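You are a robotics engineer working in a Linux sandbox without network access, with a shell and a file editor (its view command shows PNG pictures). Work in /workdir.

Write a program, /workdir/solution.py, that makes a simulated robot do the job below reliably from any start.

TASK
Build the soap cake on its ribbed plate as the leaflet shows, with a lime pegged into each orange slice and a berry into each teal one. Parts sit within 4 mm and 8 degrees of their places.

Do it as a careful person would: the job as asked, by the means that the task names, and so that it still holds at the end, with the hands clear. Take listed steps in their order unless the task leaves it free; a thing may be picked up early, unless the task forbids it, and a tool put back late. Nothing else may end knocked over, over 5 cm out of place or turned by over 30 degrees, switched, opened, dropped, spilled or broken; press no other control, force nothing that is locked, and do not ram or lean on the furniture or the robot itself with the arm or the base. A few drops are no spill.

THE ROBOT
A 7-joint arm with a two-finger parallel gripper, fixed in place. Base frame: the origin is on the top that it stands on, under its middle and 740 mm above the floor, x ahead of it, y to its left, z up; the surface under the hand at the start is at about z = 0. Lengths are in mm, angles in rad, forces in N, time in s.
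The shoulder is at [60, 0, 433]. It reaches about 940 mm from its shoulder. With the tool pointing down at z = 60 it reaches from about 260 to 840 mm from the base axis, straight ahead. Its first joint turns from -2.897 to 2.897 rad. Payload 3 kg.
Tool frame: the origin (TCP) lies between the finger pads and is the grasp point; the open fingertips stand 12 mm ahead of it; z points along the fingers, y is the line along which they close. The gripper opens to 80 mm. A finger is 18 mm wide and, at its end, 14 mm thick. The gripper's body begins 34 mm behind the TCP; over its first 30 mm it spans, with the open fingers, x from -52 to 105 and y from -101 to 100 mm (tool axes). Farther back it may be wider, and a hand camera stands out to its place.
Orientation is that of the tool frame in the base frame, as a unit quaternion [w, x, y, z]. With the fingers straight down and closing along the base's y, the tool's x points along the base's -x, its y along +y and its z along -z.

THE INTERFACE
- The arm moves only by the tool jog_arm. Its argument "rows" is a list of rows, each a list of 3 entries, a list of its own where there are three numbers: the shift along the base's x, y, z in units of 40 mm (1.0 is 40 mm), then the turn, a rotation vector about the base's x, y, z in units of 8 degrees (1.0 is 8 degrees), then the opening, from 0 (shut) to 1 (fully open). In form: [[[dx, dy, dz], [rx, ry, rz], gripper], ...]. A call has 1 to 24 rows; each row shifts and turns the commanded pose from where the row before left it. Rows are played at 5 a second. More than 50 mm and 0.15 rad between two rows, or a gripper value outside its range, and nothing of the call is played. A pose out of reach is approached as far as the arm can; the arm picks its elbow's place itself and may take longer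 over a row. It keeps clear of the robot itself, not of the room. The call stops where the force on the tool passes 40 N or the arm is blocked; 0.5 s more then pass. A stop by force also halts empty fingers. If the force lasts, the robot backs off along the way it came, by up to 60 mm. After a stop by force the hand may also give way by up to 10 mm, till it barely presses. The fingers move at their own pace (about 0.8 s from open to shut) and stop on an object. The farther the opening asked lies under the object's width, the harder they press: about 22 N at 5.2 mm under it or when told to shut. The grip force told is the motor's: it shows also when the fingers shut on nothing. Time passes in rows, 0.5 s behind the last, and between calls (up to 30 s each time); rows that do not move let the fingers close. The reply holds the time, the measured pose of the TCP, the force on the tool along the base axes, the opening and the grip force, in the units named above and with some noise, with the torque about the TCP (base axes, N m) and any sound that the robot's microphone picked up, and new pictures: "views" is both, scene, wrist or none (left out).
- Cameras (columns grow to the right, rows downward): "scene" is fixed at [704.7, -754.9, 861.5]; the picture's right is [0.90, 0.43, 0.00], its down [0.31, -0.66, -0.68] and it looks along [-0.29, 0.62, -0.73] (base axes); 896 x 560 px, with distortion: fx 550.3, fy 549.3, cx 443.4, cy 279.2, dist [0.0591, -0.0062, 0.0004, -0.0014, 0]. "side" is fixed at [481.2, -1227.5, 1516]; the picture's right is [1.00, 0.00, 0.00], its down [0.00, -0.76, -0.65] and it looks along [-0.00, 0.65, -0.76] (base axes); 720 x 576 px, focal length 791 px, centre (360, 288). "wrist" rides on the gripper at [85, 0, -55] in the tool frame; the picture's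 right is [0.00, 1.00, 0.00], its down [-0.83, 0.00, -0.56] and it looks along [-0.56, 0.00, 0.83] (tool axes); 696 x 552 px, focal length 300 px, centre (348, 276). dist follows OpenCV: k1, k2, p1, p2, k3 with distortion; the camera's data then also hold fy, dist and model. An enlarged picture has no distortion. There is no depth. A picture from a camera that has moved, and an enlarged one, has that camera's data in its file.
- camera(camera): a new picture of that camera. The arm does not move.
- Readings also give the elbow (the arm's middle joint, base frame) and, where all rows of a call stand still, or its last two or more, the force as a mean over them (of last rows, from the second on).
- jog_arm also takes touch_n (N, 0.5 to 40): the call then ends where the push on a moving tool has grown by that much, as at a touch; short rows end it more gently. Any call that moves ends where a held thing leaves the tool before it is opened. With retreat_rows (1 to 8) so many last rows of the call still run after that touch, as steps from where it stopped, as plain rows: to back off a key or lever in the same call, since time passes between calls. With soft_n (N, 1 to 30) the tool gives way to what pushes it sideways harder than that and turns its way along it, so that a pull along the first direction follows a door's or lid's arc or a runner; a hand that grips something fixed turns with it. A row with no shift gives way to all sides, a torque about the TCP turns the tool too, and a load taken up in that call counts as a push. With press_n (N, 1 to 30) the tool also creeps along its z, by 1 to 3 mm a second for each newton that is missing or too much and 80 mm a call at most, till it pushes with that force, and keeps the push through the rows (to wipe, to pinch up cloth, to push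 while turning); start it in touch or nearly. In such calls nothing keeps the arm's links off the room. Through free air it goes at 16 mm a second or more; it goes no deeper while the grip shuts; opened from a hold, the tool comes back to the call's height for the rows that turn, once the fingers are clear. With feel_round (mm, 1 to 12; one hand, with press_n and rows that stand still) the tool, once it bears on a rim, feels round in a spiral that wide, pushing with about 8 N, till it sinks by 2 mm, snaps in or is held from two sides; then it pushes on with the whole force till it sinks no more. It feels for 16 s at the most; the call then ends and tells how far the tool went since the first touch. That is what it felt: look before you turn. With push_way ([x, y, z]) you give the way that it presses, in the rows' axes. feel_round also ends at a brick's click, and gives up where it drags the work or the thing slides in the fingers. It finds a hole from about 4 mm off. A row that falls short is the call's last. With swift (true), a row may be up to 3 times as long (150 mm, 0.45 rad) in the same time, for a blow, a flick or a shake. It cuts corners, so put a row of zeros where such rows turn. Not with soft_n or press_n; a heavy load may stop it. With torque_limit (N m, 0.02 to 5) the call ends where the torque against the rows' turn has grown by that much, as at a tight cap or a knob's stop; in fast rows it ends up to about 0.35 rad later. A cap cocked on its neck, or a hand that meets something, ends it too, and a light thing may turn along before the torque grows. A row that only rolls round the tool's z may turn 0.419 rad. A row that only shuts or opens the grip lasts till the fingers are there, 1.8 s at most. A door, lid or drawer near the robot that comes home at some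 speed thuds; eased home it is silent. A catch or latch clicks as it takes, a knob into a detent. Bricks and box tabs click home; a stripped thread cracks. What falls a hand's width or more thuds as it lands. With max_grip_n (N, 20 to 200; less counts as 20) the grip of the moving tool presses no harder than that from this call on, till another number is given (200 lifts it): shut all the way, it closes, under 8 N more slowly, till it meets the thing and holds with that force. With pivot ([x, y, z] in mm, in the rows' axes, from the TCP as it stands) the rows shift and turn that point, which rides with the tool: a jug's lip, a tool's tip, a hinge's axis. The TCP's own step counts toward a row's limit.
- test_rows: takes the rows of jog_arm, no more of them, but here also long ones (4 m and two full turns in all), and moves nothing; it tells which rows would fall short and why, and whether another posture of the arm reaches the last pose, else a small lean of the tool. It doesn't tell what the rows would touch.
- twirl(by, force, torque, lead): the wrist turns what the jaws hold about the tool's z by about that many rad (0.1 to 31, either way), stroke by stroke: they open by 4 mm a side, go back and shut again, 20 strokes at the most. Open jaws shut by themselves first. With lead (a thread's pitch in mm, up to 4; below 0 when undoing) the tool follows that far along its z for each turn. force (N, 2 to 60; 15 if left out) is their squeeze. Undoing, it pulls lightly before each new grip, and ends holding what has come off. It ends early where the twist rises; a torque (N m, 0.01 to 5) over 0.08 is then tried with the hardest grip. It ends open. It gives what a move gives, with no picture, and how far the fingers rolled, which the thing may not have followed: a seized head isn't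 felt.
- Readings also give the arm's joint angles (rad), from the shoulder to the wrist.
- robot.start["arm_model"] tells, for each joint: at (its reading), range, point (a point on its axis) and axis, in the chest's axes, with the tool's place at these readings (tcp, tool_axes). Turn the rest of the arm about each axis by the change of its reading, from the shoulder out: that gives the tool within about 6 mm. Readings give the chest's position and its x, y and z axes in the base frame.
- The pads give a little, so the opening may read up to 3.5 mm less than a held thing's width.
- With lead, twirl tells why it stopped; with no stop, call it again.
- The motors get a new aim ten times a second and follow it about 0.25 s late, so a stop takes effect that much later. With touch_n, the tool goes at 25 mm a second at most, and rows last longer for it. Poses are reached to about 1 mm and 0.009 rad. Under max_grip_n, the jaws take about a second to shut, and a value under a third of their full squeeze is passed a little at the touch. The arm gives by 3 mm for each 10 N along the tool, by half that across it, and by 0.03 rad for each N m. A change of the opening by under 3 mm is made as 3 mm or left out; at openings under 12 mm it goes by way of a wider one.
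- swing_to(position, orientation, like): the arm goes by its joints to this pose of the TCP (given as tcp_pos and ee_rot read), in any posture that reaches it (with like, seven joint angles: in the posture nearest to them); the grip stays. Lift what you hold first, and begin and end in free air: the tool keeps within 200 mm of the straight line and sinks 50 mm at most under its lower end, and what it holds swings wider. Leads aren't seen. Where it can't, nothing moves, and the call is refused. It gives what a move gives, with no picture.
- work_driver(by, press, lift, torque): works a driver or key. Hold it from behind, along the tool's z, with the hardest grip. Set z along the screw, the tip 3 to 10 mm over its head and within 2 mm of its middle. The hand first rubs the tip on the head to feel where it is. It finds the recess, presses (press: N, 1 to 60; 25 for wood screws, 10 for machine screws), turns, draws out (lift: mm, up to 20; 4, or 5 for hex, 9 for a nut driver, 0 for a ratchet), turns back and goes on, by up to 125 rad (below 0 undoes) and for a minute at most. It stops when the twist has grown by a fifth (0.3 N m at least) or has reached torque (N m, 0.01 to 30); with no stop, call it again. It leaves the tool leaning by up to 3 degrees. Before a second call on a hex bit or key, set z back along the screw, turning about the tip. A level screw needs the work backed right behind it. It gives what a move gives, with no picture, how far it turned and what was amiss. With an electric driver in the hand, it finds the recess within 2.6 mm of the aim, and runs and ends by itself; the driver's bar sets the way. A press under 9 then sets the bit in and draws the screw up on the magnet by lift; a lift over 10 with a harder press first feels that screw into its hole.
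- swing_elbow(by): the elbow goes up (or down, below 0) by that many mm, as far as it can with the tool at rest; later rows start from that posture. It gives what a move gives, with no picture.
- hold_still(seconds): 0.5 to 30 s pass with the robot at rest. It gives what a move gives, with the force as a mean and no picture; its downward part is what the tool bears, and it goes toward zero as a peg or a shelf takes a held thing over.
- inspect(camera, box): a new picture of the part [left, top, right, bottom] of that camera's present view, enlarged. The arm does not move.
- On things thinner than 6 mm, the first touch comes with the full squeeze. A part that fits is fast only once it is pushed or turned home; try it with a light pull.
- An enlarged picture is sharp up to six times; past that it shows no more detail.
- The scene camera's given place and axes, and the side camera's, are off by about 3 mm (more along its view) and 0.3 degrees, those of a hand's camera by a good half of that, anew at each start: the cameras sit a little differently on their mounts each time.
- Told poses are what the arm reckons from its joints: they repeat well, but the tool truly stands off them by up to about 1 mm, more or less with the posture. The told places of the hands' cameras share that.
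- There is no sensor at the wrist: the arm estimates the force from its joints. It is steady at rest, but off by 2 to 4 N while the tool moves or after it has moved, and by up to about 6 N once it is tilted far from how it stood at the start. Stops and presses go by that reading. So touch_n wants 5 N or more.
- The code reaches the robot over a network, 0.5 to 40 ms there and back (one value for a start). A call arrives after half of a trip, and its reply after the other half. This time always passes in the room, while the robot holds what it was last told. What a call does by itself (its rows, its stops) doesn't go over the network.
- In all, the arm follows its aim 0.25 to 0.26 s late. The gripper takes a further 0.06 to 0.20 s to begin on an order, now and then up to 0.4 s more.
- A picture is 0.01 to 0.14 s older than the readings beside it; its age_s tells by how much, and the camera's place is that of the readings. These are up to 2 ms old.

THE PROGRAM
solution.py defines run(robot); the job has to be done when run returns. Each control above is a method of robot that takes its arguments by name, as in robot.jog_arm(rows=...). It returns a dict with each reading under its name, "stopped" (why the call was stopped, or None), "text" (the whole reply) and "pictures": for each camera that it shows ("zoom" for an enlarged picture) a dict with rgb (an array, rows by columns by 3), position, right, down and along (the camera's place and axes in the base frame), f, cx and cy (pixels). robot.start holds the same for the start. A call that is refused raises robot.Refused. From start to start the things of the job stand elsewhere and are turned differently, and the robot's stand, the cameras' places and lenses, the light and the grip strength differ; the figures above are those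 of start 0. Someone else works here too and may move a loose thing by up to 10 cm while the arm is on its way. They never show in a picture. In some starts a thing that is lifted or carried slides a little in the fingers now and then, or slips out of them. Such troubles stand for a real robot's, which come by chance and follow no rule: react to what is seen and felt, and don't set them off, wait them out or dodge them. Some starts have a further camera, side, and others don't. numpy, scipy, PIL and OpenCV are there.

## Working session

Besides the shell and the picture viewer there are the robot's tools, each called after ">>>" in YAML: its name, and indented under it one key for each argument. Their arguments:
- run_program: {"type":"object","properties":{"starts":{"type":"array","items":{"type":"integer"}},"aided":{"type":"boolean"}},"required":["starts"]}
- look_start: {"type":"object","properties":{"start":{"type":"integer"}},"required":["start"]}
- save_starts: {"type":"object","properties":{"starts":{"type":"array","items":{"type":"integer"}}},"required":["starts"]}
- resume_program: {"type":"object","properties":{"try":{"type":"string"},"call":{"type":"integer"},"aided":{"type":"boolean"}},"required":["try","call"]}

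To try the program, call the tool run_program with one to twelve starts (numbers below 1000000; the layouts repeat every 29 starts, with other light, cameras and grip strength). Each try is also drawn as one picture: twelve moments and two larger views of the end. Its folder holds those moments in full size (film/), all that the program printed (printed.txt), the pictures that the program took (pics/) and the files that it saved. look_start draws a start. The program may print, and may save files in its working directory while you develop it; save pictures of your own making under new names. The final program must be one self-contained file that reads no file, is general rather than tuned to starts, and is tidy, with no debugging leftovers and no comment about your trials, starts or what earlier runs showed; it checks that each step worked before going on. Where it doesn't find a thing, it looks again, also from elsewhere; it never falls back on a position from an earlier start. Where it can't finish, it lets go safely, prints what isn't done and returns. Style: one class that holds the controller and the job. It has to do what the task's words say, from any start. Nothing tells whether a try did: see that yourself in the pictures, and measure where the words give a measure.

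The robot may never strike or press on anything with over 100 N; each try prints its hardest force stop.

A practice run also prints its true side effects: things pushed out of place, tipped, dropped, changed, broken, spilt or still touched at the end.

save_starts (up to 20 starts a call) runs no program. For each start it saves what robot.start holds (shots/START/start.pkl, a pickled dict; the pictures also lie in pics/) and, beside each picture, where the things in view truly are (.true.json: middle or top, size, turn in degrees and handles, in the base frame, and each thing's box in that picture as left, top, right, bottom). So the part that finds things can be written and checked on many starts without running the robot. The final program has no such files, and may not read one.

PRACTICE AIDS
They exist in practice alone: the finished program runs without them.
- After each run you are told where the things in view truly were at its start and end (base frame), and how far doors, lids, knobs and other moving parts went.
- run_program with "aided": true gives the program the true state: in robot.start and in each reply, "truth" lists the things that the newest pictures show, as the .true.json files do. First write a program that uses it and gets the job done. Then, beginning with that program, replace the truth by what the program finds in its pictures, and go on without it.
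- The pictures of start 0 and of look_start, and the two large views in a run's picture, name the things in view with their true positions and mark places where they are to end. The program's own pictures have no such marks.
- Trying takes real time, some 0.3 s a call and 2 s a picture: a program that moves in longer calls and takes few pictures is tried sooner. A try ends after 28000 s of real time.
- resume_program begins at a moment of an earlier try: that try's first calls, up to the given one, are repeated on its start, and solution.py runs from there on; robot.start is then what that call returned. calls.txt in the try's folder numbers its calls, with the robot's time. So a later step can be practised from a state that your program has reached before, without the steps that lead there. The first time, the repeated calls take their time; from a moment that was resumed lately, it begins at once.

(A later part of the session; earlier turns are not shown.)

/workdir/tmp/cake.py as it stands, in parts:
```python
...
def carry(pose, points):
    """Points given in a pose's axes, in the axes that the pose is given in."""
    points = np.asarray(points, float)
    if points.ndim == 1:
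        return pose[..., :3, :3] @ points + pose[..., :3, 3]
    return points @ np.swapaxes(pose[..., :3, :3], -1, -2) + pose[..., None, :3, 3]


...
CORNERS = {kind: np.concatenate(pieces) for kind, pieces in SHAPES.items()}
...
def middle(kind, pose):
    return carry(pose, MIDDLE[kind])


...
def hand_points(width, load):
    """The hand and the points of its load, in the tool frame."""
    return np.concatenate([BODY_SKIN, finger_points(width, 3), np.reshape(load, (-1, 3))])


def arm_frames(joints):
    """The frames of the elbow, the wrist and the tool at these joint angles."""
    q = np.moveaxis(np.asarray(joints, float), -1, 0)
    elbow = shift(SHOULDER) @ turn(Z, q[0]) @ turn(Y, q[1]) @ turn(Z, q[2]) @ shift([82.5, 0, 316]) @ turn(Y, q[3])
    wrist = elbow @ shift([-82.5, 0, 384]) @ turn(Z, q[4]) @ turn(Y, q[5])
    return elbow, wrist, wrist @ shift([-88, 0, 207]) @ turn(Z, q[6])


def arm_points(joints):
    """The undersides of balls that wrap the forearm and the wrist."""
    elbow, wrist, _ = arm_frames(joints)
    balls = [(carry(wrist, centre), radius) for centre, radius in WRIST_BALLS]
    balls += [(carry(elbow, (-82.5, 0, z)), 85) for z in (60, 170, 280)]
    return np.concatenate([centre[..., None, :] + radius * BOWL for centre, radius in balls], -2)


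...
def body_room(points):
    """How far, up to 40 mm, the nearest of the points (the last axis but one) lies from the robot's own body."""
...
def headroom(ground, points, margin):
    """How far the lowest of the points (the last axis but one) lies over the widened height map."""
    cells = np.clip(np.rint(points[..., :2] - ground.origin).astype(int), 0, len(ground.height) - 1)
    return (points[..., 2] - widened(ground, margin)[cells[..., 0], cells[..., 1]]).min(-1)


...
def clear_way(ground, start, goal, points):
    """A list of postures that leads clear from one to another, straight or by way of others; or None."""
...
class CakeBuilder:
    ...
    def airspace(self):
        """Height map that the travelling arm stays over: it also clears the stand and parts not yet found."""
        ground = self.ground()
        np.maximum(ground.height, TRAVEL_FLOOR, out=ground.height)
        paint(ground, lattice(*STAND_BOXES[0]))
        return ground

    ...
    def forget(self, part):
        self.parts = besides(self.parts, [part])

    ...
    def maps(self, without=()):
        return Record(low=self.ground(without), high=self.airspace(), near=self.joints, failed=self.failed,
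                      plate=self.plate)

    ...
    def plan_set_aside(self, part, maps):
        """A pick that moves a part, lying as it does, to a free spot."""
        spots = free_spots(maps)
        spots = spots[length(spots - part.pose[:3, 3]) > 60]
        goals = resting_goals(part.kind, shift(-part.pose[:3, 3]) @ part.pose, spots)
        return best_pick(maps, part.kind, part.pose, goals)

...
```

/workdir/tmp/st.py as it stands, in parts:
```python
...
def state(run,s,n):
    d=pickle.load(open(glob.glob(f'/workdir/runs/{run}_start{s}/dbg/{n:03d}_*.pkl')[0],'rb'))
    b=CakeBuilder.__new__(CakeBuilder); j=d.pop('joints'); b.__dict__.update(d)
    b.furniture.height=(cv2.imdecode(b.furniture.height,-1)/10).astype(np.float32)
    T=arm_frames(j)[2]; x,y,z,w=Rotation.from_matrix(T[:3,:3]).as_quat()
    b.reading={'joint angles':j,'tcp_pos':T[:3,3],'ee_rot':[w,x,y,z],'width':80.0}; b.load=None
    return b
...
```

```bash
cd /workdir && cat src/6_job.py src/9_run.py
```

```text
    # ------------------------------------------------------------ choosing the next move

    def part_in(self, slot):
        return next((part for part in self.parts if sits_in(part, slot)), None)

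    def empty_slots(self):
        return sorted((slot for slot in self.slots if not self.part_in(slot)), key=lambda slot: RECIPE.index(slot.kind))

    def loose_parts(self):
        return besides(self.parts, [self.part_in(slot) for slot in self.slots])

    def maps(self, without=()):
        return Record(low=self.ground(without), high=self.airspace(), near=self.joints, failed=self.failed,
                      plate=self.plate)

    def cake_goals(self, maps, kind, pose):
        """Goals on the cake for a part that is due, the best kind first."""
        empty = self.empty_slots()
        vacant = [slot for slot in empty if is_vacant(maps.low, slot)]
        slots = [slot for slot in vacant if slot.kind == kind == empty[0].kind]
        if not slots:
            return
        poses = np.concatenate([variants(kind, slot.pose) for slot in slots])
        if kind not in TOPPINGS:
            yield from (make_goals(poses, drop) for drop in (0, 8))
            return
        floor = poses[:, 2, 3].min() + PEG_LENGTH
        yield make_goals(poses, 5, 0, floor)
        if kind != "lime" or pose[2, 3] > floor - 20 and tilt(pose) < 30 * DEG:
            yield make_goals(poses, PEG_DROP, PEG_GIVE, floor)
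            return
        # A lime that can only be held by its tips goes crosswise into a hole and is set right with a second grasp.
        for slots in (slots, [slot for slot in vacant if slot.kind == "berry"]):
            poses = np.reshape([slot.pose @ turn(Z, steps(24)) for slot in slots], (-1, 4, 4))
            yield make_goals(poses, PEG_DROP, PEG_GIVE, floor)

    def plan_onto_cake(self, part, maps):
        picks = (best_pick(maps, part.kind, part.pose, goals) for goals in self.cake_goals(maps, part.kind, part.pose))
        return next(filter(None, picks), None)

    def plan_regrasp(self, part, maps):
        """A pick that lays a part on the mat so that the next grasp can finish it, or at least more upright."""
        kind, spots = part.kind, free_spots(maps)
        for rest in RESTS[kind]:
            goals = resting_goals(kind, rest, spots)
            if tilt(rest) < tilt(part.pose) + 15 * DEG and best_pick(maps, kind, part.pose, goals):
                sequels = [self.plan_onto_cake(Record(kind=kind, pose=pose), maps) for pose in goals.poses[:16]]
                costs = np.array([sequel.cost if sequel else np.inf for sequel in sequels])
                goals.poses = goals.poses[:16][costs < costs.min() + 1.5]
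                pick = best_pick(maps, kind, part.pose, goals)
                if pick:
                    return pick
        lower = table_goals(maps, kind, tilt(part.pose) - 20 * DEG)
        return next(filter(None, (best_pick(maps, kind, part.pose, goals) for goals in lower)), None)

    def plan_set_aside(self, part, maps):
        """A pick that moves a part, lying as it does, to a free spot."""
        spots = free_spots(maps)
        spots = spots[length(spots - part.pose[:3, 3]) > 60]
        goals = resting_goals(part.kind, shift(-part.pose[:3, 3]) @ part.pose, spots)
        return best_pick(maps, part.kind, part.pose, goals)

    def in_the_way(self, part):
        """The loose or later parts that keep the hand from a part, or that part from its place."""
        settled = [other for other in besides(self.parts, self.loose_parts())
                   if RECIPE.index(other.kind) <= RECIPE.index(part.kind)]
        maps = self.maps(besides(self.parts, settled))
        pick = self.plan_onto_cake(part, maps) or self.plan_set_aside(part, maps)
        if not pick:
            return []
        load, void = carry(pick.hold, CORNERS[part.kind]), blank_ground(part.pose[:3, 3], -1000)
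        points = np.concatenate([carry(end.tool, hand_points(end.opening, np.r_[load, (load + load.mean(0)) / 2]))
                                 for end in (pick, pick.delivery)])
        return [other for other in besides(self.parts, settled + [part])
                if headroom(with_parts(void, [other]), points, 4) < FINGER_GAP]

    def attempts(self, due):
        """Planners with their parts: straight onto the cake, else for a regrasp, else to make room."""
        lying = [part for part in self.loose_parts() if part.kind in TOPPINGS and tilt(part.pose) > 60 * DEG]
        for part in lying:
            if len(self.empty_slots()) > 15 and length((part.pose - self.plate)[:2, 3]) < CAKE_SHADOW:
                yield self.plan_set_aside, part
                yield from ((self.plan_set_aside, other) for other in self.in_the_way(part))
        for part in due:
            yield self.plan_onto_cake, part
            if not besides([part], lying):
                yield self.plan_regrasp, part
        yield from ((self.plan_regrasp, part) for part in besides(due, lying))
        yield from ((self.plan_set_aside, other) for part in due for other in self.in_the_way(part))
        yield from ((self.plan_set_aside, part) for part in due)

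    def next_pick(self):
        """The part to take next and how. Awkward parts go first, while there is a choice of places."""
        kind = self.empty_slots()[0].kind
        due = sorted((part for part in self.loose_parts() if part.kind == kind),
                     key=lambda part: (part.pose[2, 3] < 45, -round(tilt(part.pose), 1), -length(part.pose[:2, 3])))
        for planner, part in self.attempts(due):
            plan = planner(part, self.maps([part]))
            if plan:
                return part, plan
        self.failed, self.parts = [], besides(self.parts, due)
        self.study([Record(kind=kind, place=middle(kind, part.pose), views=[]) for part in due])
        raise RuntimeError(f"no grasp for any {kind} part")

    # ------------------------------------------------------------ picking and placing

    def fit_closely(self, kind, pose, information, slack):
        """Fits a part to one enlarged view. Returns its pose and the fit's support."""
        view = self.zoom(middle(kind, pose), REACH[kind] + 18)
        return fit([view], kind, pose, information, slack) if view else (pose, 0.0)

    def check_reach(self, tool):
        if "would fall short" in self.robot.test_rows(rows=self.rows_to(tool, 40)[:24])["text"]:
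            self.failed.append(tool)
            raise RuntimeError("the arm cannot go straight down here")

    def descend(self, tool, stages, way=Z):
        """Goes down to a pose in stages of (height over it, mm a row). Returns how far over it the hand ends."""
        for height, step in stages:
            if not self.glide(shift(way * height / way[2]) @ tool, step, touch_n=TOUCH_FORCE):
                break
        return self.tool[2, 3] - tool[2, 3]

    def withdraw(self, way):
        self.glide(shift(way) @ self.tool, 12)

    def hover(self, plan):
        try:
            self.travel(plan.hover)
        except RuntimeError:
            if not self.reading["stopped"]:
                self.failed.append(plan.tool)
            raise

    def reach_for(self, part, plan):
        """Looks at a part from above and brings the open fingers down round it."""
        self.set_grip(plan.opening)
        self.hover(plan)
        self.rest()
        pose, support = self.fit_closely(part.kind, part.pose, trust([5, 5, 0.3, 0.3, 0.3, 10]), 6.0)
        if support < 0.4:
            self.forget(part)
            self.search(part.pose[:3, 3])
            raise RuntimeError(f"a {part.kind} part is not where it was")
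        moved, part.pose = length(middle(part.kind, pose) - middle(part.kind, part.pose)), pose
        tool = pose @ np.linalg.inv(plan.hold)
        if moved > 3 or length(turn_between(tool, plan.tool)) > 8 * DEG and part.kind not in ROUND:
            raise RuntimeError(f"a {part.kind} part has shifted")
        self.check_reach(tool)
        self.forget(part)
        if self.descend(tool, ((35, 5), (6, 3), (0, 1.5)), plan.way) > 2.5:
            self.give_up(part, plan)

    def give_up(self, part, plan):
        self.failed.append(plan.tool)
        self.set_grip(plan.opening)
        self.withdraw(plan.way)
        self.search(part.pose[:3, 3])
        raise RuntimeError(f"the fingers missed a {part.kind} part")

    def pick(self, part, plan):
        """Takes a part and lifts it."""
        self.reach_for(part, plan)
        self.set_grip(0)
        hold = np.linalg.inv(self.tool) @ part.pose
        hold[1, 3] = plan.hold[1, 3]
        hold, width = squared(part.kind, hold, plan.width)
        if not width - 6 < self.reading["width"] < plan.width + 2.5:
            self.give_up(part, plan)
        self.load = Record(kind=part.kind, hold=hold, width=width, gauge=self.reading["width"], tries=0,
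                           goals=[Record(**{**vars(plan.goals), "drop": plan.goals.drop + 1.5})])
        self.withdraw(plan.way)
        self.check_load()

    def check_load(self):
        """Measures how the load lies in the fingers, or searches for it if it has slipped out."""
        load = self.load
        self.rest()
        if abs(self.reading["width"] - load.gauge) > 1.5:
            self.rest(2.0)
        load.gauge = self.reading["width"]
        if load.gauge < EMPTY_WIDTH:
            self.load, place = None, self.tool[:3, 3]
            self.unsure |= length((self.tool - self.plate)[:2, 3]) < 180
            self.set_grip(80)
            self.search(place)
            raise RuntimeError(f"a {load.kind} part slipped out of the fingers")
        pose = self.tool @ load.hold
        view = self.zoom(middle(load.kind, pose), REACH[load.kind] + 18)
        if view:
            load.hold = np.linalg.inv(view.tool) @ fit_in_hand(view, load.kind, view.tool @ load.hold)

    def deliver(self):
        """Carries the load to where it was picked for or, failing that, to a free spot, and lets go of it there."""
        load, maps = self.load, self.maps()
        load.tries += 1
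        options = chain(load.goals if load.tries < 4 else [], table_goals(maps, load.kind, np.pi))
        plan = next(filter(None, (best_delivery(maps, load.kind, load.hold, load.width, goals) for goals in options)),
                    None)
        if plan is None:
            raise RuntimeError(f"no place to put a {load.kind} part")
        planned = load.hold
        try:
            self.hover(plan)
        finally:
            self.check_load()
        if distance_between(load.kind, planned, load.hold) > 4:
            raise RuntimeError(f"a {load.kind} part slid in the fingers")
        goal = plan.goal
        slot = min(self.slots, key=lambda slot: length((slot.pose - goal)[:3, 3]))
        slot = slot if length((slot.pose - goal)[:3, 3]) < 9 else None
        if slot and slot.base:
            view = self.zoom(carry(slot.pose, Z * PEG_LENGTH), 25)
            self.measure_holes([slot], [view] if view else [], 0.3)
            goal[:3, 3] = slot.pose[:3, 3]
        self.lower(goal, plan.raised, maps.low, NUDGES[load.kind in TOPPINGS] if slot else [(0, 0)])
        self.set_grip(plan.opening)
        self.load = None
        self.withdraw(Z * HOVER)
        self.rest()
        if slot:
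            self.confirm(load.kind, goal)
        else:
            self.study([Record(kind=load.kind, place=middle(load.kind, goal), views=[])])

    def lower(self, goal, raised, ground, nudges):
        """Sets the load gently into its seat; where it meets an edge, it is lifted and tried a little aside."""
        load = self.load
        entry = max(-headroom(ground, carry(goal, CORNERS[load.kind]), 4), raised)
        axes = goal if load.kind in SLICES else upright_axes(self.tool)
        self.check_reach(shift(Z * raised) @ goal @ np.linalg.inv(load.hold))
        for nudge in nudges:
            tool = shift(axes[:3, :2] @ nudge) @ goal @ np.linalg.inv(load.hold)
            stages = [(height, step) for height, step in ((entry + 9, 5), (entry + 3, 2))
                      if height < self.tool[2, 3] - tool[2, 3] + 1]
            short = self.descend(tool, stages + [(raised or -0.7, 1.5)])
            seated = short < (max(9.5, raised + 1.1) if load.kind in TOPPINGS else raised + 1.6)
            seated |= nudge is nudges[-1] and short < 5
            if seated and abs(self.reading["width"] - load.gauge) < 1.5:
                return
            self.withdraw(Z * 4)
            self.check_load()
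        self.failed.append(tool)
        self.unsure = True
        self.withdraw(Z * HOVER)
        raise RuntimeError(f"a {load.kind} part does not go into its place")

    # ------------------------------------------------------------ checking the work

    def confirm(self, kind, pose):
        """Looks whether the part that was let go is in its slot; if it is not, searches for it."""
        place = pose[:3, 3]
        if kind in HOLES:
            hole = carry(pose, HOLES[kind])
            seen = locate_hole([view for view in [self.zoom(hole, 30)] if view], hole, (3, 3, 0.1))
            pose = None if seen is None else shift(seen - hole) @ pose
        else:
            upright = shift(place) @ turn(Z, np.arctan2(pose[1, 0], pose[0, 0]))
            pose, support = self.fit_closely(kind, upright, trust([1, 1, 1, 2, 2, 10]), 4.0)
            pose = pose if support > 0.4 else None
        if pose is None:
            self.unsure = True
            self.search(place)
            raise RuntimeError(f"a {kind} part is not in its place")
        self.parts.append(Record(kind=kind, pose=pose))
        self.unsure |= all(slot.kind != kind for slot in self.empty_slots())

    def measure_holes(self, slots, views, height_doubt):
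        """Moves toppings' places, and the parts under them, to the holes that the views show.

        Returns the parts whose holes do not show. What all holes stand too high or too low by is the camera's error.
        """
        bases, unseen = [self.part_in(slot.base) for slot in slots], []
        for slot, base in zip(slots, bases):
            hole = carry(base.pose, HOLES[base.kind])
            seen = locate_hole(views, hole, (3, 3, height_doubt))
            if seen is None:
                unseen.append(base)
            else:
                base.pose, slot.pose[:3, 3] = shift(seen - hole) @ base.pose, seen - Z * PEG_LENGTH
        found = besides(bases, unseen)
        error = np.median([base.pose[2, 3] - PLATE_FLOOR for base in found] + [0])
        for base in found:
            base.pose = shift(-Z * error) @ base.pose
        return unseen

    def inspect(self):
        """Looks the cake over from three sides, measuring the open holes and the toppings."""
        centre, count = carry(self.plate, Z * (PLATE_FLOOR + SLICE_HEIGHT)), len(self.parts)
        views = [view for view in (self.zoom(centre, 95) for _ in self.tour(centre, 3, 220, (58, 72), 1.0)) if view]
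        if len(views) < 2:
            raise RuntimeError("the cake cannot be looked over")
        self.unsure = False
        for part in self.parts:
            if part.kind in TOPPINGS and length((part.pose - self.plate)[:2, 3]) < 80:
                part.pose, support = fit(views, part.kind, part.pose, trust([3, 3, 3, 4, 4, 10]), 4.0)
                if support < 0.35:
                    self.forget(part)
        ground = self.ground()
        vacant = [slot for slot in self.slots if slot.base and self.part_in(slot.base) and is_vacant(ground, slot)]
        self.parts = besides(self.parts, self.measure_holes(vacant, views, 1))
        if len(self.parts) < count:
            self.search(centre)

    # ------------------------------------------------------------ the job

    def step(self):
        """Does the one thing that the state of the work calls for. True once the cake is complete."""
        if self.load:
            return self.deliver()
        if not self.slots:
            return self.survey()
        empty = self.empty_slots()
        due = empty[0].kind if empty else None
        lost = [kind for kind in RECIPE if self.missing(kind)]
        if self.unsure:
            return self.inspect()
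        if lost and (self.searches == 0 or due in lost and all(part.kind != due for part in self.loose_parts())):
            places = carry(self.mat, [(0, 0, 0), (280, 0, 0), (-280, 0, 0), (0, 200, 0), (0, -200, 0)])
            self.search(places[self.searches % len(places)])
            if any(self.missing(kind) for kind in lost):
                raise RuntimeError(f"not found yet: {', '.join(filter(self.missing, RECIPE))}")
        elif empty:
            self.pick(*self.next_pick())
        return not empty

    def let_go(self):
        """Puts a load down where that is safe, else straight below, and lifts the hand clear."""
        for _ in range(2):
            if self.load:
                self.load.goals = []
                with suppress(RuntimeError):
                    self.deliver()
        if self.load:
            self.glide(shift(-Z * self.tool[2, 3]) @ self.tool, 1.5, touch_n=TOUCH_FORCE)
            self.set_grip(self.reading["width"] + 12)
        self.withdraw(Z * HOVER)

    def build(self):
        """Works step by step until the cake is complete, or until many steps have brought it no further."""
        idle, fewest = 0, np.inf
        while idle < MOST_IDLE_STEPS:
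            try:
                if self.step():
                    print("The cake is complete.")
                    return
            except (RuntimeError, ValueError, self.robot.Refused) as setback:
                print(f"Setback: {setback}.")
            idle += 1
            if self.slots and len(self.empty_slots()) < fewest:
                idle, fewest = 0, len(self.empty_slots())
        self.let_go()
        print("Not done:", ", ".join(slot.kind for slot in self.empty_slots()) or "the cake could not be checked")

def run(robot):
    CakeBuilder(robot).build()
```

```bash
cd /workdir && python tmp/lg.py 024 41 -a 235 275; echo; cat tmp/dev_near.py; ls runs/024_start41 runs/024_start41/* | head -60
```

```text
 240 rec lime [ 435.3 -195.3 25.4] t0 h60 sup 1.05 n3 #28
 240 PICK lime [179. -37.6 24.8] t0 h162 cost 12.8 w45/71 [188. -41. 32.] lean 25 cam -25 sl 0 -> [666. 376. 9.] t0 l25 2s #29 call 207
 251 fit reach_for lime #30 d [-0.8 -0.2 0.1] r [-0. -0.1 -0.1] sup 1.07
 258 descend to 0.0 short -0.5 err [-0.4 -0.4] 0.2deg F [0.8 0.1 1.4]
 260 closed 45.1 22.1
 263 fit check_load lime #31 d [ 0.3 0.3 -0.2] r [-0.1 -0.2 -0.2] sup 0.91
 263 stopped swing_to the force on the tool passed its limit at 151 N (the readings are from after the stop); the commanded pose is now the measured one [0.1, 1.6, -0.5]
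 270 SEARCH [350. 38. 38.] {'lime': 1}

"""probe: survey, then only set aside the toppings near the stand"""
import sys; sys.path.insert(0,'/workdir/tmp')
import dev_run
def near(b,cake): return [p for p in b.parts if p.kind=='lime' and cake.middle(p.kind,p.pose)[0]<200 and -110<cake.middle(p.kind,p.pose)[1]<100]
def prepare(b,cake,log):
    def attempts(due):
        for p in near(b,cake):
            yield b.plan_set_aside,p
            yield from ((b.plan_set_aside,o) for o in b.in_the_way(p))
    b.attempts=attempts; b.cake=cake
    orig=cake.CakeBuilder.next_pick
    def next_pick(s):
        for planner,part in attempts([]):
            plan=planner(part,s.maps([part]))
            if plan: return part,plan
        due=near(s,cake); s.failed,s.parts=[],cake.besides(s.parts,due); s.study([cake.Record(kind='lime',place=cake.middle('lime',p.pose),views=[]) for p in due]); raise RuntimeError('no grasp')
    cake.CakeBuilder.next_pick=next_pick
def run(robot):
    dev_run.run(robot,prepare=prepare,limit=1200,until=lambda s:s.slots and s.searches+(not s.missing('lime')) and not s.load and not near(s,s.cake))
runs/024_start41/cake_used.py
runs/024_start41/calls.txt
runs/024_start41/film.png
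runs/024_start41/log.txt
runs/024_start41/printed.txt
runs/024_start41/solution.py

runs/024_start41:
cake_used.py
calls.txt
dbg
film
film.png
log.txt
pics
printed.txt
solution.py

runs/024_start41/dbg:
001_rec.pkl
002_rec.pkl
003_rec.pkl
004_rec.pkl
005_rec.pkl
006_rec.pkl
007_rec.pkl
008_rec.pkl
009_rec.pkl
010_rec.pkl
011_rec.pkl
012_rec.pkl
013_rec.pkl
014_rec.pkl
015_rec.pkl
016_rec.pkl
017_rec.pkl
018_rec.pkl
019_state.pkl
020_reach_for.pkl
021_hand.pkl
022_hand.pkl
023_rec.pkl
024_state.pkl
025_reach_for.pkl
026_hand.pkl
027_hand.pkl
028_rec.pkl
029_state.pkl
030_reach_for.pkl
031_hand.pkl
032_rec.pkl
033_state.pkl

runs/024_start41/film:
00_0s.png
01_18s.png
02_35s.png
03_52s.png
04_72s.png
05_94s.png
```

```bash
cd /workdir && python tmp/lg.py 024 21 50 79 30 12 70 -m 60 | cut -c1-220
```

```text
== 024_start21
   102 REFUSED swing_to it found no way there; nothing moved [-1.85, 1.43, 1.9, 2.86, -0.92, 1.92, -2.46] [-1.84, 1.46, 1.63, 2.9, -1.18, 1.87, -2.44]
   107 REFUSED swing_to it found no way there; nothing moved [-1.96, 0.85, 1.84, 2.95, -0.89, 1.35, -2.7] [-2.06, 1.43, 1.62, 2.86, -1.13, 1.79, -2.33]
 160 PICK lime [166.9 -37.4 16.5] t0 h-102 cost 15.9 w12/22 [191. -42. 33.] lean 20 cam -20 sl 0 way [116. -25.] -> [655. 65. 9.] t0 l20 6s #19 call 1
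   190 descend to 0.0 short 6.7 err [ 7.1 -1.2] 0.3deg F [ 1.1 1. -1.3] STOP
   194 SEARCH [167. -37. 0.] {'lime': 1}
   194 ### Setback: the fingers missed a lime part.
   194 CUT #21 18
   194 ### The cake is complete.
== 024_start50
   82 REFUSED swing_to it found no way there; nothing moved [0.77, -0.09, -0.56, 2.48, -0.62, 0.74, -0.78] [1.36, -0.62, -1.28, 2.96, -1.17, 0.72, -1.2]
   144 rec orange [826. 328.7 17.7] t168 h34 sup 0.20 n3 #1
   144 survey 17 plate [465.6 86.5] corr [ 0.1 3.6 -1.6] gains [0.9 0.9 1. ]
   144 SEARCH [505. 47. 0.] {'orange': 1}
   186 rec orange [840.2 332.5 13. ] t161 h174 sup 0.32 n3 #19
   186 ### Setback: not found yet: orange.
   206 rec lime [167.1 -36.7 15.8] t0 h-102 sup 0.97 n3 #21
   206 ### Setback: no grasp.
   221 rec lime [167.4 -36.6 15.8] t0 h78 sup 1.00 n3 #23
   221 ### Setback: no grasp.
   233 rec lime [167.4 -36.7 15.9] t0 h78 sup 0.97 n3 #25
   233 ### Setback: no grasp.
   233 CUT #26 18
   233 ### The cake is complete.
== 024_start79
   87 REFUSED swing_to it found no way there; nothing moved [1.51, 0.63, -1.32, 2.84, 0.11, 1.35, -1.92] [2.04, 1.46, -2.2, 2.74, 0.65, 2.27, -0.51]
   97 REFUSED swing_to it found no way there; nothing moved [1.03, -0.13, -0.77, 2.89, 0.48, 1.78, 0.33] [1.58, 0.67, -1.17, 2.91, 0.89, 1.9, -0.08]
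       (x5 more)
 170 PICK lime [168. -36.4 16.1] t0 h-102 cost 16.1 w12/22 [192. -41. 33.] lean 20 cam -20 sl 0 way [117. -24.] -> [651. 67. 9.] t0 l20 3s #19 call 17
   203 descend to 0.0 short 7.3 err [ 6.7 -1.9] 0.2deg F [ 0.3 -0.3 0.1] STOP
   207 SEARCH [167. -37. -0.] {'lime': 1}
   207 ### Setback: the fingers missed a lime part.
   207 CUT #21 18
   207 ### The cake is complete.
== 024_start30
   79 REFUSED swing_to it found no way there; nothing moved [-2.49, 1.39, 2.17, 2.76, -0.5, 1.81, -1.95] [-2.48, 1.44, 1.57, 2.91, -1.08, 1.62, -1.94]
   167 rec orange [627.8 -15. 28.8] t0 h-45 sup 0.58 n3 #1
   167 rec orange [839.3 331.4 24.2] t17 h155 sup 0.49 n3 #3
 167 PICK lime [175.4 11.3 15.7] t0 h-42 cost 11.1 w19/27 [183. 15. 31.] lean 60 cam 60 sl -0 way [21. 11.] -> [ 311. -294. 9.] t0 l60 2s #19 call 164
   201 SEARCH [176. 11. -0.] {'lime': 1}
   201 ### Setback: the fingers missed a lime part.
 201 PICK lime [172.7 -66.7 25. ] t0 h-178 cost 7.2 w45/53 [174. -69. 33.] lean 41 cam 39 sl 11 way [ 21. -15.] -> [ 311. -294. 9.] t0 l41 2s #21 call
   244 rec lime [ 311.2 -294.8 25.1] t0 h138 sup 1.05 n3 #25
   244 CUT #26 18
   244 ### The cake is complete.
== 024_start12
 106 PICK orange [567.9 190.3 29.5] t0 h117 cost 0.0 w53/79 [568. 190. 38.] lean 0 cam 0 sl -0 -> [545. 261. 9.] t0 l0 5s #19 call 124
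   164 rec orange [544.4 260.4 29.5] t0 h117 sup 0.96 n3 #23
 164 PICK lime [224.3 5. 24.5] t0 h105 cost 6.1 w13/39 [226. 5. 44.] lean 13 cam -13 sl -0 -> [ 500. -129. 9.] t0 l13 4s #24 call 158
   222 rec lime [ 499.1 -129.1 25.5] t0 h-119 sup 1.05 n3 #28
 222 PICK lime [178.8 -37.9 25. ] t0 h162 cost 12.7 w45/71 [188. -41. 32.] lean 25 cam -25 sl 0 -> [660. 376. 9.] t0 l25 2s #29 call 195
   247 stopped swing_to the held thing left the tool; the commanded pose is now the measured one [0.9, 0.7, 1.2]
   253 SEARCH [443. 102. 48.] {'lime': 1}
   282 rec lime [398.6 141.3 16.5] t93 h69 sup 0.96 n3 #32
   282 ### Setback: a lime part slipped out of the fingers.
   282 CUT #33 18
   282 ### The cake is complete.
== 024_start70
 115 PICK orange [568.3 190. 28.6] t0 h117 cost 0.0 w53/79 [568. 190. 37.] lean 0 cam -0 sl -0 -> [545. 262. 9.] t0 l0 12s #19 call 133
   176 rec orange [544.9 262. 29.4] t0 h117 sup 0.91 n3 #23
 176 PICK lime [224.4 5.3 24.8] t0 h106 cost 6.3 w13/39 [225. 6. 41.] lean 15 cam -15 sl -0 -> [ 500. -128. 9.] t0 l15 4s #24 call 166
   230 rec lime [ 489.3 -131.4 16.8] t96 h21 sup 1.03 n3 #28
 230 PICK lime [179.1 -37.5 25.2] t0 h-18 cost 12.7 w45/71 [188. -40. 32.] lean 25 cam -25 sl 0 -> [660. 377. 9.] t0 l25 2s #29 call 202
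   252 stopped swing_to the held thing left the tool; the commanded pose is now the measured one [-0.5, 1.2, 3.2]
   259 SEARCH [412. 92. 43.] {'lime': 1}
   293 rec lime [375.2 126.5 16.8] t94 h-33 sup 1.04 n3 #32
   293 ### Setback: a lime part slipped out of the fingers.
   293 CUT #33 18
   293 ### The cake is complete.
```

```bash
cd /workdir && sed -n 205,225p runs/024_start41/calls.txt | cut -c1-420; tail -12 runs/024_start41/printed.txt | cut -c1-400; ls runs/024_start41/pics | tail -30
```

```text
205 238.8 s swing_to
206 239.8 s hold_still
207 239.8 s inspect
208 242.8 s jog_arm
209 244.5 s swing_to
210 245.9 s swing_to
211 248.2 s swing_to
212 250.3 s swing_to
213 251.3 s hold_still
214 251.3 s inspect
215 251.4 s test_rows
216 253.9 s jog_arm
217 256.4 s jog_arm
218 257.9 s jog_arm
219 259.9 s jog_arm
220 261.8 s jog_arm
221 262.8 s hold_still
222 262.8 s inspect
223 264.8 s swing_to
224 265.9 s hold_still
225 268.4 s hold_still
484s 2 setbacks; CUT
218_zoom.json
218_zoom.png
230_zoom.json
230_zoom.png
233_zoom.json
233_zoom.png
236_zoom.json
236_zoom.png
244_zoom.json
244_zoom.png
253_zoom.json
253_zoom.png
263_wrist.json
263_wrist.png
267_wrist.json
267_wrist.png
272_wrist.json
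272_wrist.png
275_zoom.json
275_zoom.png
276_zoom.json
276_zoom.png
279_zoom.json
279_zoom.png
280_zoom.json
280_zoom.png
283_zoom.json
283_zoom.png
284_zoom.json
284_zoom.png
```

```bash
cd /workdir && cat tmp/dev_run.py tmp/st.py; grep -n "stopped\|STOP" runs/0{19,20,21,22,23}_start*/log.txt | grep -v "descend" | cut -c1-200 | tail -40
```

```text
"""dev wrapper: runs cake.CakeBuilder with a log (log.txt), overlays (dbg/) and state pickles"""
import sys,os,time,pickle,traceback,builtins,importlib.util
import numpy as np
def make(robot,opts):
    src=open('/workdir/tmp/cake.py').read(); open('cake_used.py','w').write(src)
    import types; cake=types.ModuleType('cake'); exec(compile(src,'cake_used.py','exec'),cake.__dict__); sys.modules['cake']=cake
    g=cake.__dict__; cv2=cake.cv2; R=cake.Record
    np.set_printoptions(precision=1,suppress=True,linewidth=250)
    os.makedirs('dbg',exist_ok=True); LOG=open('log.txt','w'); N=[0]; SET=[]; B=[]
    def log(*a):
        print(f"{B[0].reading['t']:6.0f}",*a,file=LOG,flush=True)
    def pr(*a):
        log('###',*a); SET.append(' '.join(map(str,a)))
    g['print']=pr
    def slim(v): return R(**{**vars(v),'masks':{},'outlines':{},'image':cv2.imencode('.jpg',v.image,[1,97,cv2.IMWRITE_JPEG_SAMPLING_FACTOR,cv2.IMWRITE_JPEG_SAMPLING_FACTOR_444])[1]})
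    def save(tag,**d):
        N[0]+=1; pickle.dump(d,open(f'dbg/{N[0]:03d}_{tag}.pkl','wb')); return f'#{N[0]}'
    def desc(T): return f"{T[:3,3].round()} lean {180-np.degrees(cake.tilt(T)):.0f} cam {np.degrees(np.arcsin(np.clip(T[2,0],-1,1))):.0f} sl {np.degrees(np.arcsin(T[2,1])):.0f}"
    def pdesc(k,T): return f"{k} {cake.middle(k,T)} t{np.degrees(cake.tilt(T)):.0f} h{np.degrees(np.arctan2(T[1,0],T[0,0])):.0f}"
    of,oh,orec=cake.fit,cake.locate_hole,cake.recognise; inner=[0]
    def fit(views,kind,pose,info,slack=6.0):
        r=of(views,kind,pose,info,slack)
        if not inner[0]:
            who=sys._getframe(1).f_code.co_name; who=sys._getframe(2).f_code.co_name if who in('fit_closely','<genexpr>','<listcomp>') else who
            A=views[0].tool[:3,:3] if who=='check_load' else np.eye(3)
            log('  fit',who,kind,save(who,views=[slim(v) for v in views],kind=kind,before=pose,after=r[0],info=info,slack=slack),'d',A.T@(cake.middle(kind,r[0])-cake.middle(kind,pose)),'r',A.T@np.degrees(cake.turn_between(pose,r[0])),f'sup {r[1]:.2f}')
        return r
    def rec(views,kind,place):
        inner[0]+=1
        try: r=orec(views,kind,place)
        finally: inner[0]-=1
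        log('  rec',pdesc(kind,r[0]),f'sup {r[1]:.2f} n{len(views)}',save('rec',views=[slim(v) for v in views],kind=kind,place=place,before=r[0],after=r[0])); return r
    def hole(views,place,doubt):
        r=oh(views,place,doubt); log('  hole',sys._getframe(1).f_code.co_name,save('hole',views=[slim(v) for v in views],place=place,found=r),None if r is None else r-place); return r
    ohand=cake.fit_in_hand
    def hand(view,kind,pose):
        inner[0]+=1
        try: r=ohand(view,kind,pose); sup=of([view],kind,r,np.eye(6)*1e6,1.0)[1]
        finally: inner[0]-=1
        A=view.tool[:3,:3]
        log('  fit check_load',kind,save('hand',views=[slim(view)],kind=kind,before=pose,after=r),'d',A.T@(cake.middle(kind,r)-cake.middle(kind,pose)),'r',A.T@np.degrees(cake.turn_between(pose,r)),f'sup {sup:.2f}'); return r
    g['fit'],g['locate_hole'],g['recognise'],g['fit_in_hand']=fit,hole,rec,hand
    class Dev(cake.CakeBuilder):
        def state(s): return dict(plate=s.plate,mat=s.mat,leaflet=s.leaflet,furniture=R(origin=s.furniture.origin,height=cv2.imencode('.png',np.round(s.furniture.height*10).astype(np.uint16))[1],grown={}),parts=s.parts,slots=s.slots,gains=s.gains,correction=s.correction,mount=s.mount,failed=s.failed,joints=s.joints)
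        def survey(s):
            super().survey(); log('survey',len(s.parts),'plate',s.plate[:2,3],'corr',s.correction[:3,3],'gains',s.gains)
        def next_pick(s):
            tag=save('state',**s.state()); t=time.time(); part,p=super().next_pick()
            log('PICK',pdesc(part.kind,part.pose),f"cost {p.cost:.1f} w{p.width:.0f}/{p.opening:.0f}",desc(p.tool),f'way {p.way[:2].round()}' if p.way[:2].any() else '','->',p.delivery.goal[:3,3].round(),f't{np.degrees(cake.tilt(p.delivery.goal)):.0f} l{180-np.degrees(cake.tilt(p.delivery.tool)):.0f} {time.time()-t:.0f}s',tag,'call',CALLS[0]); return part,p
        def set_grip(s,o):
            super().set_grip(o)
            if o==0: log('  closed',s.reading['width'],s.reading['gripper_force'])
        def descend(s,tool,st,*a):
            r=super().descend(tool,st,*a); log('  descend',desc(tool) if sys._getframe(1).f_code.co_name!='reach_for' else '',f'to {st[-1][0]:.1f} short {r:.1f} err',(s.tool[:2,3]-tool[:2,3]),f"{np.degrees(cake.length(cake.turn_between(tool,s.tool))):.1f}deg F",np.array(s.reading['force']),'STOP' if s.reading['stopped'] else ''); return r
        def search(s,place):
            log('SEARCH',place.round(),{k:s.missing(k) for k in cake.RECIPE if s.missing(k)}); super().search(place)
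        def inspect(s):
            log('INSPECT'); return super().inspect()
        def step(s):
            if sum('no grasp' in x for x in SET[-3:])==3 or opts.get('until') and opts['until'](s) or time.time()-T0>opts.get('limit',3600) and not s.load:
                if s.slots: log('CUT',save('state',**s.state()),len(s.empty_slots()))
                SET.append('CUT'); return True
            return super().step()
    CALLS=[0]; T0=time.time()
    class Rob:
        def __getattr__(s,n):
            a=getattr(robot,n)
            if n in('start','Refused'): return a
            def f(**k):
                CALLS[0]+=1
                try: r=a(**k)
                except robot.Refused as e: log('  REFUSED',n,str(e)[:60],B[0].joints.round(2).tolist(),np.round(k.get('like',0),2).tolist()); raise
                if r.get('stopped') and not(n=='jog_arm' and k.get('touch_n') and 'touch' in r['stopped']): log('  stopped',n,r['stopped'][:200],r.get('force'))
                if n=='test_rows' and 'would fall short' in r['text']: log('  test_rows',r['text'][:300])
                return r
            return f
    b=Dev(Rob()); B.append(b); return b,cake,log,SET
def run(robot,**opts):
    t0=time.time(); b,cake,log,SET=make(robot,opts)
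    try:
        if opts.get('prepare'): opts['prepare'](b,cake,log)
        b.build()
    except Exception:
        log(traceback.format_exc()); print(traceback.format_exc()[-400:])
    print(f"{time.time()-t0:.0f}s",len(SET)-1,'setbacks;','CUT' if 'CUT' in SET else SET[-1][:150] if SET else '')
"""load a saved state into an offline CakeBuilder"""
import sys,pickle,glob,numpy as np,cv2
sys.path.insert(0,'/workdir/tmp')
import cake
from cake import *
np.set_printoptions(precision=2,suppress=True,linewidth=200)
def state(run,s,n):
    d=pickle.load(open(glob.glob(f'/workdir/runs/{run}_start{s}/dbg/{n:03d}_*.pkl')[0],'rb'))
    b=CakeBuilder.__new__(CakeBuilder); j=d.pop('joints'); b.__dict__.update(d)
    b.furniture.height=(cv2.imdecode(b.furniture.height,-1)/10).astype(np.float32)
    T=arm_frames(j)[2]; x,y,z,w=Rotation.from_matrix(T[:3,:3]).as_quat()
    b.reading={'joint angles':j,'tcp_pos':T[:3,3],'ee_rot':[w,x,y,z],'width':80.0}; b.load=None
    return b
def item(run,s,n):
    d=pickle.load(open(glob.glob(f'/workdir/runs/{run}_start{s}/dbg/{n:03d}_*.pkl')[0],'rb'))
    for v in d['views']: v.image=cv2.imdecode(v.image,1)
    return Record(**d)
def draw(v,kind,poses,cols=((255,0,255),(0,255,0),(0,200,255)),w=520):
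    im=v.image.copy()
    for p in outline(v,kind)[0].astype(int): im[p[1],p[0]]=(255,255,255)
    for T,c in zip(poses,cols):
        for piece in SHAPES[kind]:
            px=project(v,carry(T,piece))[0]; cv2.polylines(im,[(cv2.convexHull(px.astype(np.float32))*16).astype(np.int32)],True,c,1,cv2.LINE_AA,4)
    return cv2.resize(im,(w,int(w*im.shape[0]/im.shape[1])),interpolation=cv2.INTER_AREA)
def sheet(ims,cols,name='/workdir/tmp/m0.png'):
    h=max(i.shape[0] for i in ims); w=max(i.shape[1] for i in ims); rows=(len(ims)+cols-1)//cols; S=np.zeros((rows*h,cols*w,3),np.uint8)
    for k,i in enumerate(ims): S[k//cols*h:k//cols*h+i.shape[0],k%cols*w:k%cols*w+i.shape[1]]=i
    cv2.imwrite(name,S[...,::-1])
def show(items,cols=3,w=460):
    ims=[]
    for run,s,n in items:
        d=item(run,s,n)
        for v in d.views:
            if hasattr(d,'kind'): im=draw(v,d.kind,[d.before,d.after],w=w)
            else:
                im=v.image.copy(); cv2.polylines(im,[project(v,d.place+ring(3.7,0,24))[0].astype(np.int32)],True,(255,0,255)); im=cv2.resize(im,(w,int(w*im.shape[0]/im.shape[1])))
            cv2.putText(im,f'{s}#{n}',(5,18),0,0.6,(255,255,0),2); ims.append(im)
    sheet(ims,cols)
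if __name__=='__main__':
    run=sys.argv[1]; show([(run,*map(int,a.split('#'))) for a in sys.argv[2:]])
runs/023_start23/log.txt:298:  1171   stopped jog_arm stopped in row 11: the force on the tool changed by as much as was asked; the commanded pose now lies on the row's line, as far along as the tool 
runs/023_start23/log.txt:308:  1202   stopped jog_arm stopped in row 10: the force on the tool changed by as much as was asked; the commanded pose now lies on the row's line, as far along as the tool 
runs/023_start27/log.txt:38:   212   stopped jog_arm stopped in row 6: the force on the tool changed by as much as was asked; the commanded pose now lies on the row's line, as far along as the tool go
runs/023_start27/log.txt:52:   274   stopped jog_arm stopped in row 6: the force on the tool changed by as much as was asked; the commanded pose now lies on the row's line, as far along as the tool go
runs/023_start27/log.txt:61:   302   stopped jog_arm stopped in row 6: the force on the tool changed by as much as was asked; the commanded pose now lies on the row's line, as far along as the tool go
runs/023_start27/log.txt:78:   377   stopped jog_arm stopped in row 5: the force on the tool changed by as much as was asked; the commanded pose now lies on the row's line, as far along as the tool go
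runs/023_start27/log.txt:87:   412   stopped jog_arm stopped in row 5: the force on the tool changed by as much as was asked; the commanded pose now lies on the row's line, as far along as the tool go
runs/023_start27/log.txt:90:   415   stopped jog_arm stopped in row 5: the force on the tool changed by as much as was asked; the commanded pose now lies on the row's line, as far along as the tool go
runs/023_start27/log.txt:93:   419   stopped jog_arm stopped in row 5: the force on the tool changed by as much as was asked; the commanded pose now lies on the row's line, as far along as the tool go
runs/023_start27/log.txt:104:   452   stopped jog_arm stopped in row 6: the force on the tool changed by as much as was asked; the commanded pose now lies on the row's line, as far along as the tool g
runs/023_start27/log.txt:155:   679   stopped jog_arm stopped in row 6: the force on the tool changed by as much as was asked; the commanded pose now lies on the row's line, as far along as the tool g
runs/023_start27/log.txt:220:   924   stopped jog_arm stopped in row 11: the force on the tool changed by as much as was asked; the commanded pose now lies on the row's line, as far along as the tool 
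runs/023_start27/log.txt:239:   992   stopped jog_arm stopped in row 11: the force on the tool changed by as much as was asked; the commanded pose now lies on the row's line, as far along as the tool 
runs/023_start27/log.txt:249:  1020   stopped jog_arm stopped in row 11: the force on the tool changed by as much as was asked; the commanded pose now lies on the row's line, as far along as the tool 
runs/023_start28/log.txt:37:   195   stopped jog_arm stopped in row 6: the force on the tool changed by as much as was asked; the commanded pose now lies on the row's line, as far along as the tool go
runs/023_start28/log.txt:62:   292   stopped jog_arm stopped in row 3: the force on the tool changed by as much as was asked; the commanded pose now lies on the row's line, as far along as the tool go
runs/023_start28/log.txt:87:   419   stopped jog_arm stopped in row 6: the force on the tool changed by as much as was asked; the commanded pose now lies on the row's line, as far along as the tool go
runs/023_start28/log.txt:96:   458   stopped jog_arm stopped in row 6: the force on the tool changed by as much as was asked; the commanded pose now lies on the row's line, as far along as the tool go
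runs/023_start28/log.txt:113:   528   stopped jog_arm stopped in row 6: the force on the tool changed by as much as was asked; the commanded pose now lies on the row's line, as far along as the tool g
runs/023_start28/log.txt:196:   806   stopped jog_arm stopped in row 6: the force on the tool changed by as much as was asked; the commanded pose now lies on the row's line, as far along as the tool g
runs/023_start28/log.txt:199:   811   stopped jog_arm stopped in row 6: the force on the tool changed by as much as was asked; the commanded pose now lies on the row's line, as far along as the tool g
runs/023_start4/log.txt:26:   141   stopped jog_arm stopped in row 6: the force on the tool changed by as much as was asked; the commanded pose now lies on the row's line, as far along as the tool got
runs/023_start4/log.txt:69:   322   stopped jog_arm stopped in row 6: the force on the tool changed by as much as was asked; the commanded pose now lies on the row's line, as far along as the tool got
runs/023_start6/log.txt:29:   176   stopped jog_arm stopped in row 6: the force on the tool changed by as much as was asked; the commanded pose now lies on the row's line, as far along as the tool got
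runs/023_start6/log.txt:46:   234   stopped jog_arm stopped in row 6: the force on the tool changed by as much as was asked; the commanded pose now lies on the row's line, as far along as the tool got
runs/023_start6/log.txt:53:   253   stopped jog_arm stopped in row 6: the held thing left the tool; the commanded pose is now the measured one [-0.1, -0.9, 1.2]
runs/023_start6/log.txt:75:   362   stopped jog_arm stopped in row 4: the force on the tool changed by as much as was asked; the commanded pose now lies on the row's line, as far along as the tool got
runs/023_start6/log.txt:82:   383   stopped jog_arm stopped in row 7: the held thing left the tool; the commanded pose is now the measured one [0.6, -0.9, 0.9]
runs/023_start6/log.txt:100:   473   stopped jog_arm stopped in row 4: the force on the tool changed by as much as was asked; the commanded pose now lies on the row's line, as far along as the tool go
runs/023_start6/log.txt:117:   568   stopped jog_arm stopped in row 5: the force on the tool changed by as much as was asked; the commanded pose now lies on the row's line, as far along as the tool go
runs/023_start6/log.txt:145:   653   stopped jog_arm stopped in row 11: the force on the tool changed by as much as was asked; the commanded pose now lies on the row's line, as far along as the tool g
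runs/023_start6/log.txt:169:   754   stopped jog_arm stopped in row 11: the force on the tool changed by as much as was asked; the commanded pose now lies on the row's line, as far along as the tool g
runs/023_start6/log.txt:234:  1066   stopped jog_arm stopped in row 11: the force on the tool changed by as much as was asked; the commanded pose now lies on the row's line, as far along as the tool g
runs/023_start6/log.txt:253:  1131   stopped jog_arm stopped in row 10: the force on the tool changed by as much as was asked; the commanded pose now lies on the row's line, as far along as the tool g
runs/023_start8/log.txt:42:   213   stopped jog_arm stopped in row 6: the force on the tool changed by as much as was asked; the commanded pose now lies on the row's line, as far along as the tool got
runs/023_start8/log.txt:51:   246   stopped jog_arm stopped in row 6: the force on the tool changed by as much as was asked; the commanded pose now lies on the row's line, as far along as the tool got
runs/023_start8/log.txt:76:   349   stopped jog_arm stopped in row 6: the force on the tool changed by as much as was asked; the commanded pose now lies on the row's line, as far along as the tool got
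runs/023_start8/log.txt:85:   383   stopped jog_arm stopped in row 5: the force on the tool changed by as much as was asked; the commanded pose now lies on the row's line, as far along as the tool got
runs/023_start8/log.txt:113:   472   stopped jog_arm stopped in row 11: the force on the tool changed by as much as was asked; the commanded pose now lies on the row's line, as far along as the tool g
runs/023_start8/log.txt:131:   560   stopped jog_arm stopped in row 11: the force on the tool changed by as much as was asked; the commanded pose now lies on the row's line, as far along as the tool ggrep: runs/019_start*/log.txt: No such file or directory
grep: runs/020_start*/log.txt: No such file or directory
grep: runs/021_start*/log.txt: No such file or directory
```

```bash
cd /workdir && cat > tmp/q1.py <<'E'
from st import *
b=state('024',41,29)
part=[p for p in b.parts if p.kind=='lime' and middle('lime',p.pose)[0]<200][0]
plan=b.plan_set_aside(part,b.maps([part]))
print('hover',plan.hover,arm_frames(plan.hover)[2][:3,3],'way',plan.way)
print('deliv',plan.delivery.hover,arm_frames(plan.delivery.hover)[2][:3,3])
b.forget(part)
g=b.airspace(); pts=hand_points(45,carry(plan.hold,CORNERS['lime']))
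way=clear_way(g,plan.hover,plan.delivery.hover,pts)
print(len(way))
for a,c in zip([plan.hover]+way,way):
    j=np.linspace(a,c,15); T=arm_frames(j)[2]; P=carry(T,pts); A=arm_points(j)
    print(np.c_[T[:,:3,3],headroom(g,P,12),headroom(g,A,12)+10,body_room(P)-5,body_room(A)-5])
E
cd tmp && python q1.py; python - <<'E'
import json
for n in (263,):
    print(open('/workdir/runs/024_start41/pics/%d_wrist.json'%n).read()[:300])
E
```

```text
hover [ 0.33  0.72 -0.78  2.74 -2.17 -0.53 -1.12] [188.34 -40.55 112.21] way [ 0.    0.   80.27]
deliv [ 1.01  0.96 -0.45  1.7  -0.06  0.32  1.14] [656.68 378.95 112.21]
3
[[188.34 -40.55 112.21  14.   135.1    7.34  35.  ]
 [207.87 -41.21 102.5    3.74 132.7   22.99  35.  ]
 [227.81 -40.55  93.46  -5.77 126.19  35.    35.  ]
 [248.04 -38.55  85.11 -14.53 119.99  35.    35.  ]
 [268.44 -35.16  77.46 -22.53 114.13  35.    35.  ]
 [288.89 -30.37  70.51 -29.76 108.62  35.    35.  ]
 [309.26 -24.17  64.26 -36.23 103.47  35.    35.  ]
 [329.42 -16.57  58.71 -41.94  98.71  35.    35.  ]
 [349.26  -7.57  53.84 -46.92  94.34  35.    35.  ]
 [368.65   2.79  49.65 -51.16  90.38  35.    35.  ]
 [387.47  14.48  46.11 -54.73  86.83  35.    35.  ]
 [405.61  27.45  43.22 -57.62  83.7   35.    35.  ]
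 [422.96  41.67  40.94 -59.85  80.99  35.    35.  ]
 [439.43  57.05  39.26 -61.46  78.72  35.    35.  ]
 [454.91  73.54  38.14 -62.48  76.87  35.    35.  ]]
[[454.91  73.54  38.14 -62.48  76.87  35.    35.  ]
 [466.91  70.8   41.27 -59.26  79.38  35.    35.  ]
 [478.8   67.88  44.67 -55.75  82.1   35.    35.  ]
 [490.57  64.8   48.34 -51.96  85.01  35.    35.  ]
 [502.21  61.56  52.28 -47.9   88.12  35.    35.  ]
 [513.7   58.15  56.47 -43.57  91.43  35.    35.  ]
 [525.05  54.59  60.91 -38.99  94.94  35.    35.  ]
 [536.24  50.88  65.61 -34.16  98.64  35.    35.  ]
 [547.27  47.03  70.54 -29.08 102.53  35.    35.  ]
 [558.12  43.03  75.71 -23.75 106.61  35.    35.  ]
 [568.8   38.91  81.11 -18.53 110.88  35.    35.  ]
 [579.28  34.65  86.74 -13.78 115.34  35.    35.  ]
 [589.57  30.28  92.58  -8.75 119.97  35.    35.  ]
 [599.66  25.79  98.64  -3.43 124.78  35.    35.  ]
 [609.55  21.18 104.89   2.19 129.77  35.    35.  ]]
[[609.55  21.18 104.89   2.19 129.77  35.    35.  ]
 [626.65  41.14 107.11   3.65 130.08  35.    35.  ]
 [641.81  62.39 109.36   5.58 130.64  35.    35.  ]
 [654.96  84.81 111.55   7.44 131.42  35.    35.  ]
 [666.04 108.28 113.56   9.15 132.36  35.    35.  ]
 [675.   132.69 115.33  11.05 133.4   35.    35.  ]
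 [681.8  157.94 116.78  13.08 134.49  35.    35.  ]
 [686.41 183.92 117.84  15.16 133.85  35.    35.  ]
 [688.82 210.54 118.47  17.22 132.64  35.    35.  ]
 [689.02 237.71 118.62  19.15 131.89  35.    35.  ]
 [686.99 265.35 118.28  20.68 131.62  35.    35.  ]
 [682.75 293.36 117.45  19.73 131.85  35.    35.  ]
 [676.28 321.69 116.14  18.27 132.56  35.    35.  ]
 [667.59 350.24 114.38  16.34 133.77  35.    35.  ]
 [656.68 378.95 112.21  14.   135.45  35.    35.  ]]
{"position": [523.6, -32.8, 377.9], "right": [-0.3796, -0.9252, 0.0029], "down": [-0.8167, 0.3366, 0.4687], "along": [-0.4346, 0.1756, -0.8834], "f": 300.0, "cx": 348.0, "cy": 276.0, "age_s": 0.024}
```

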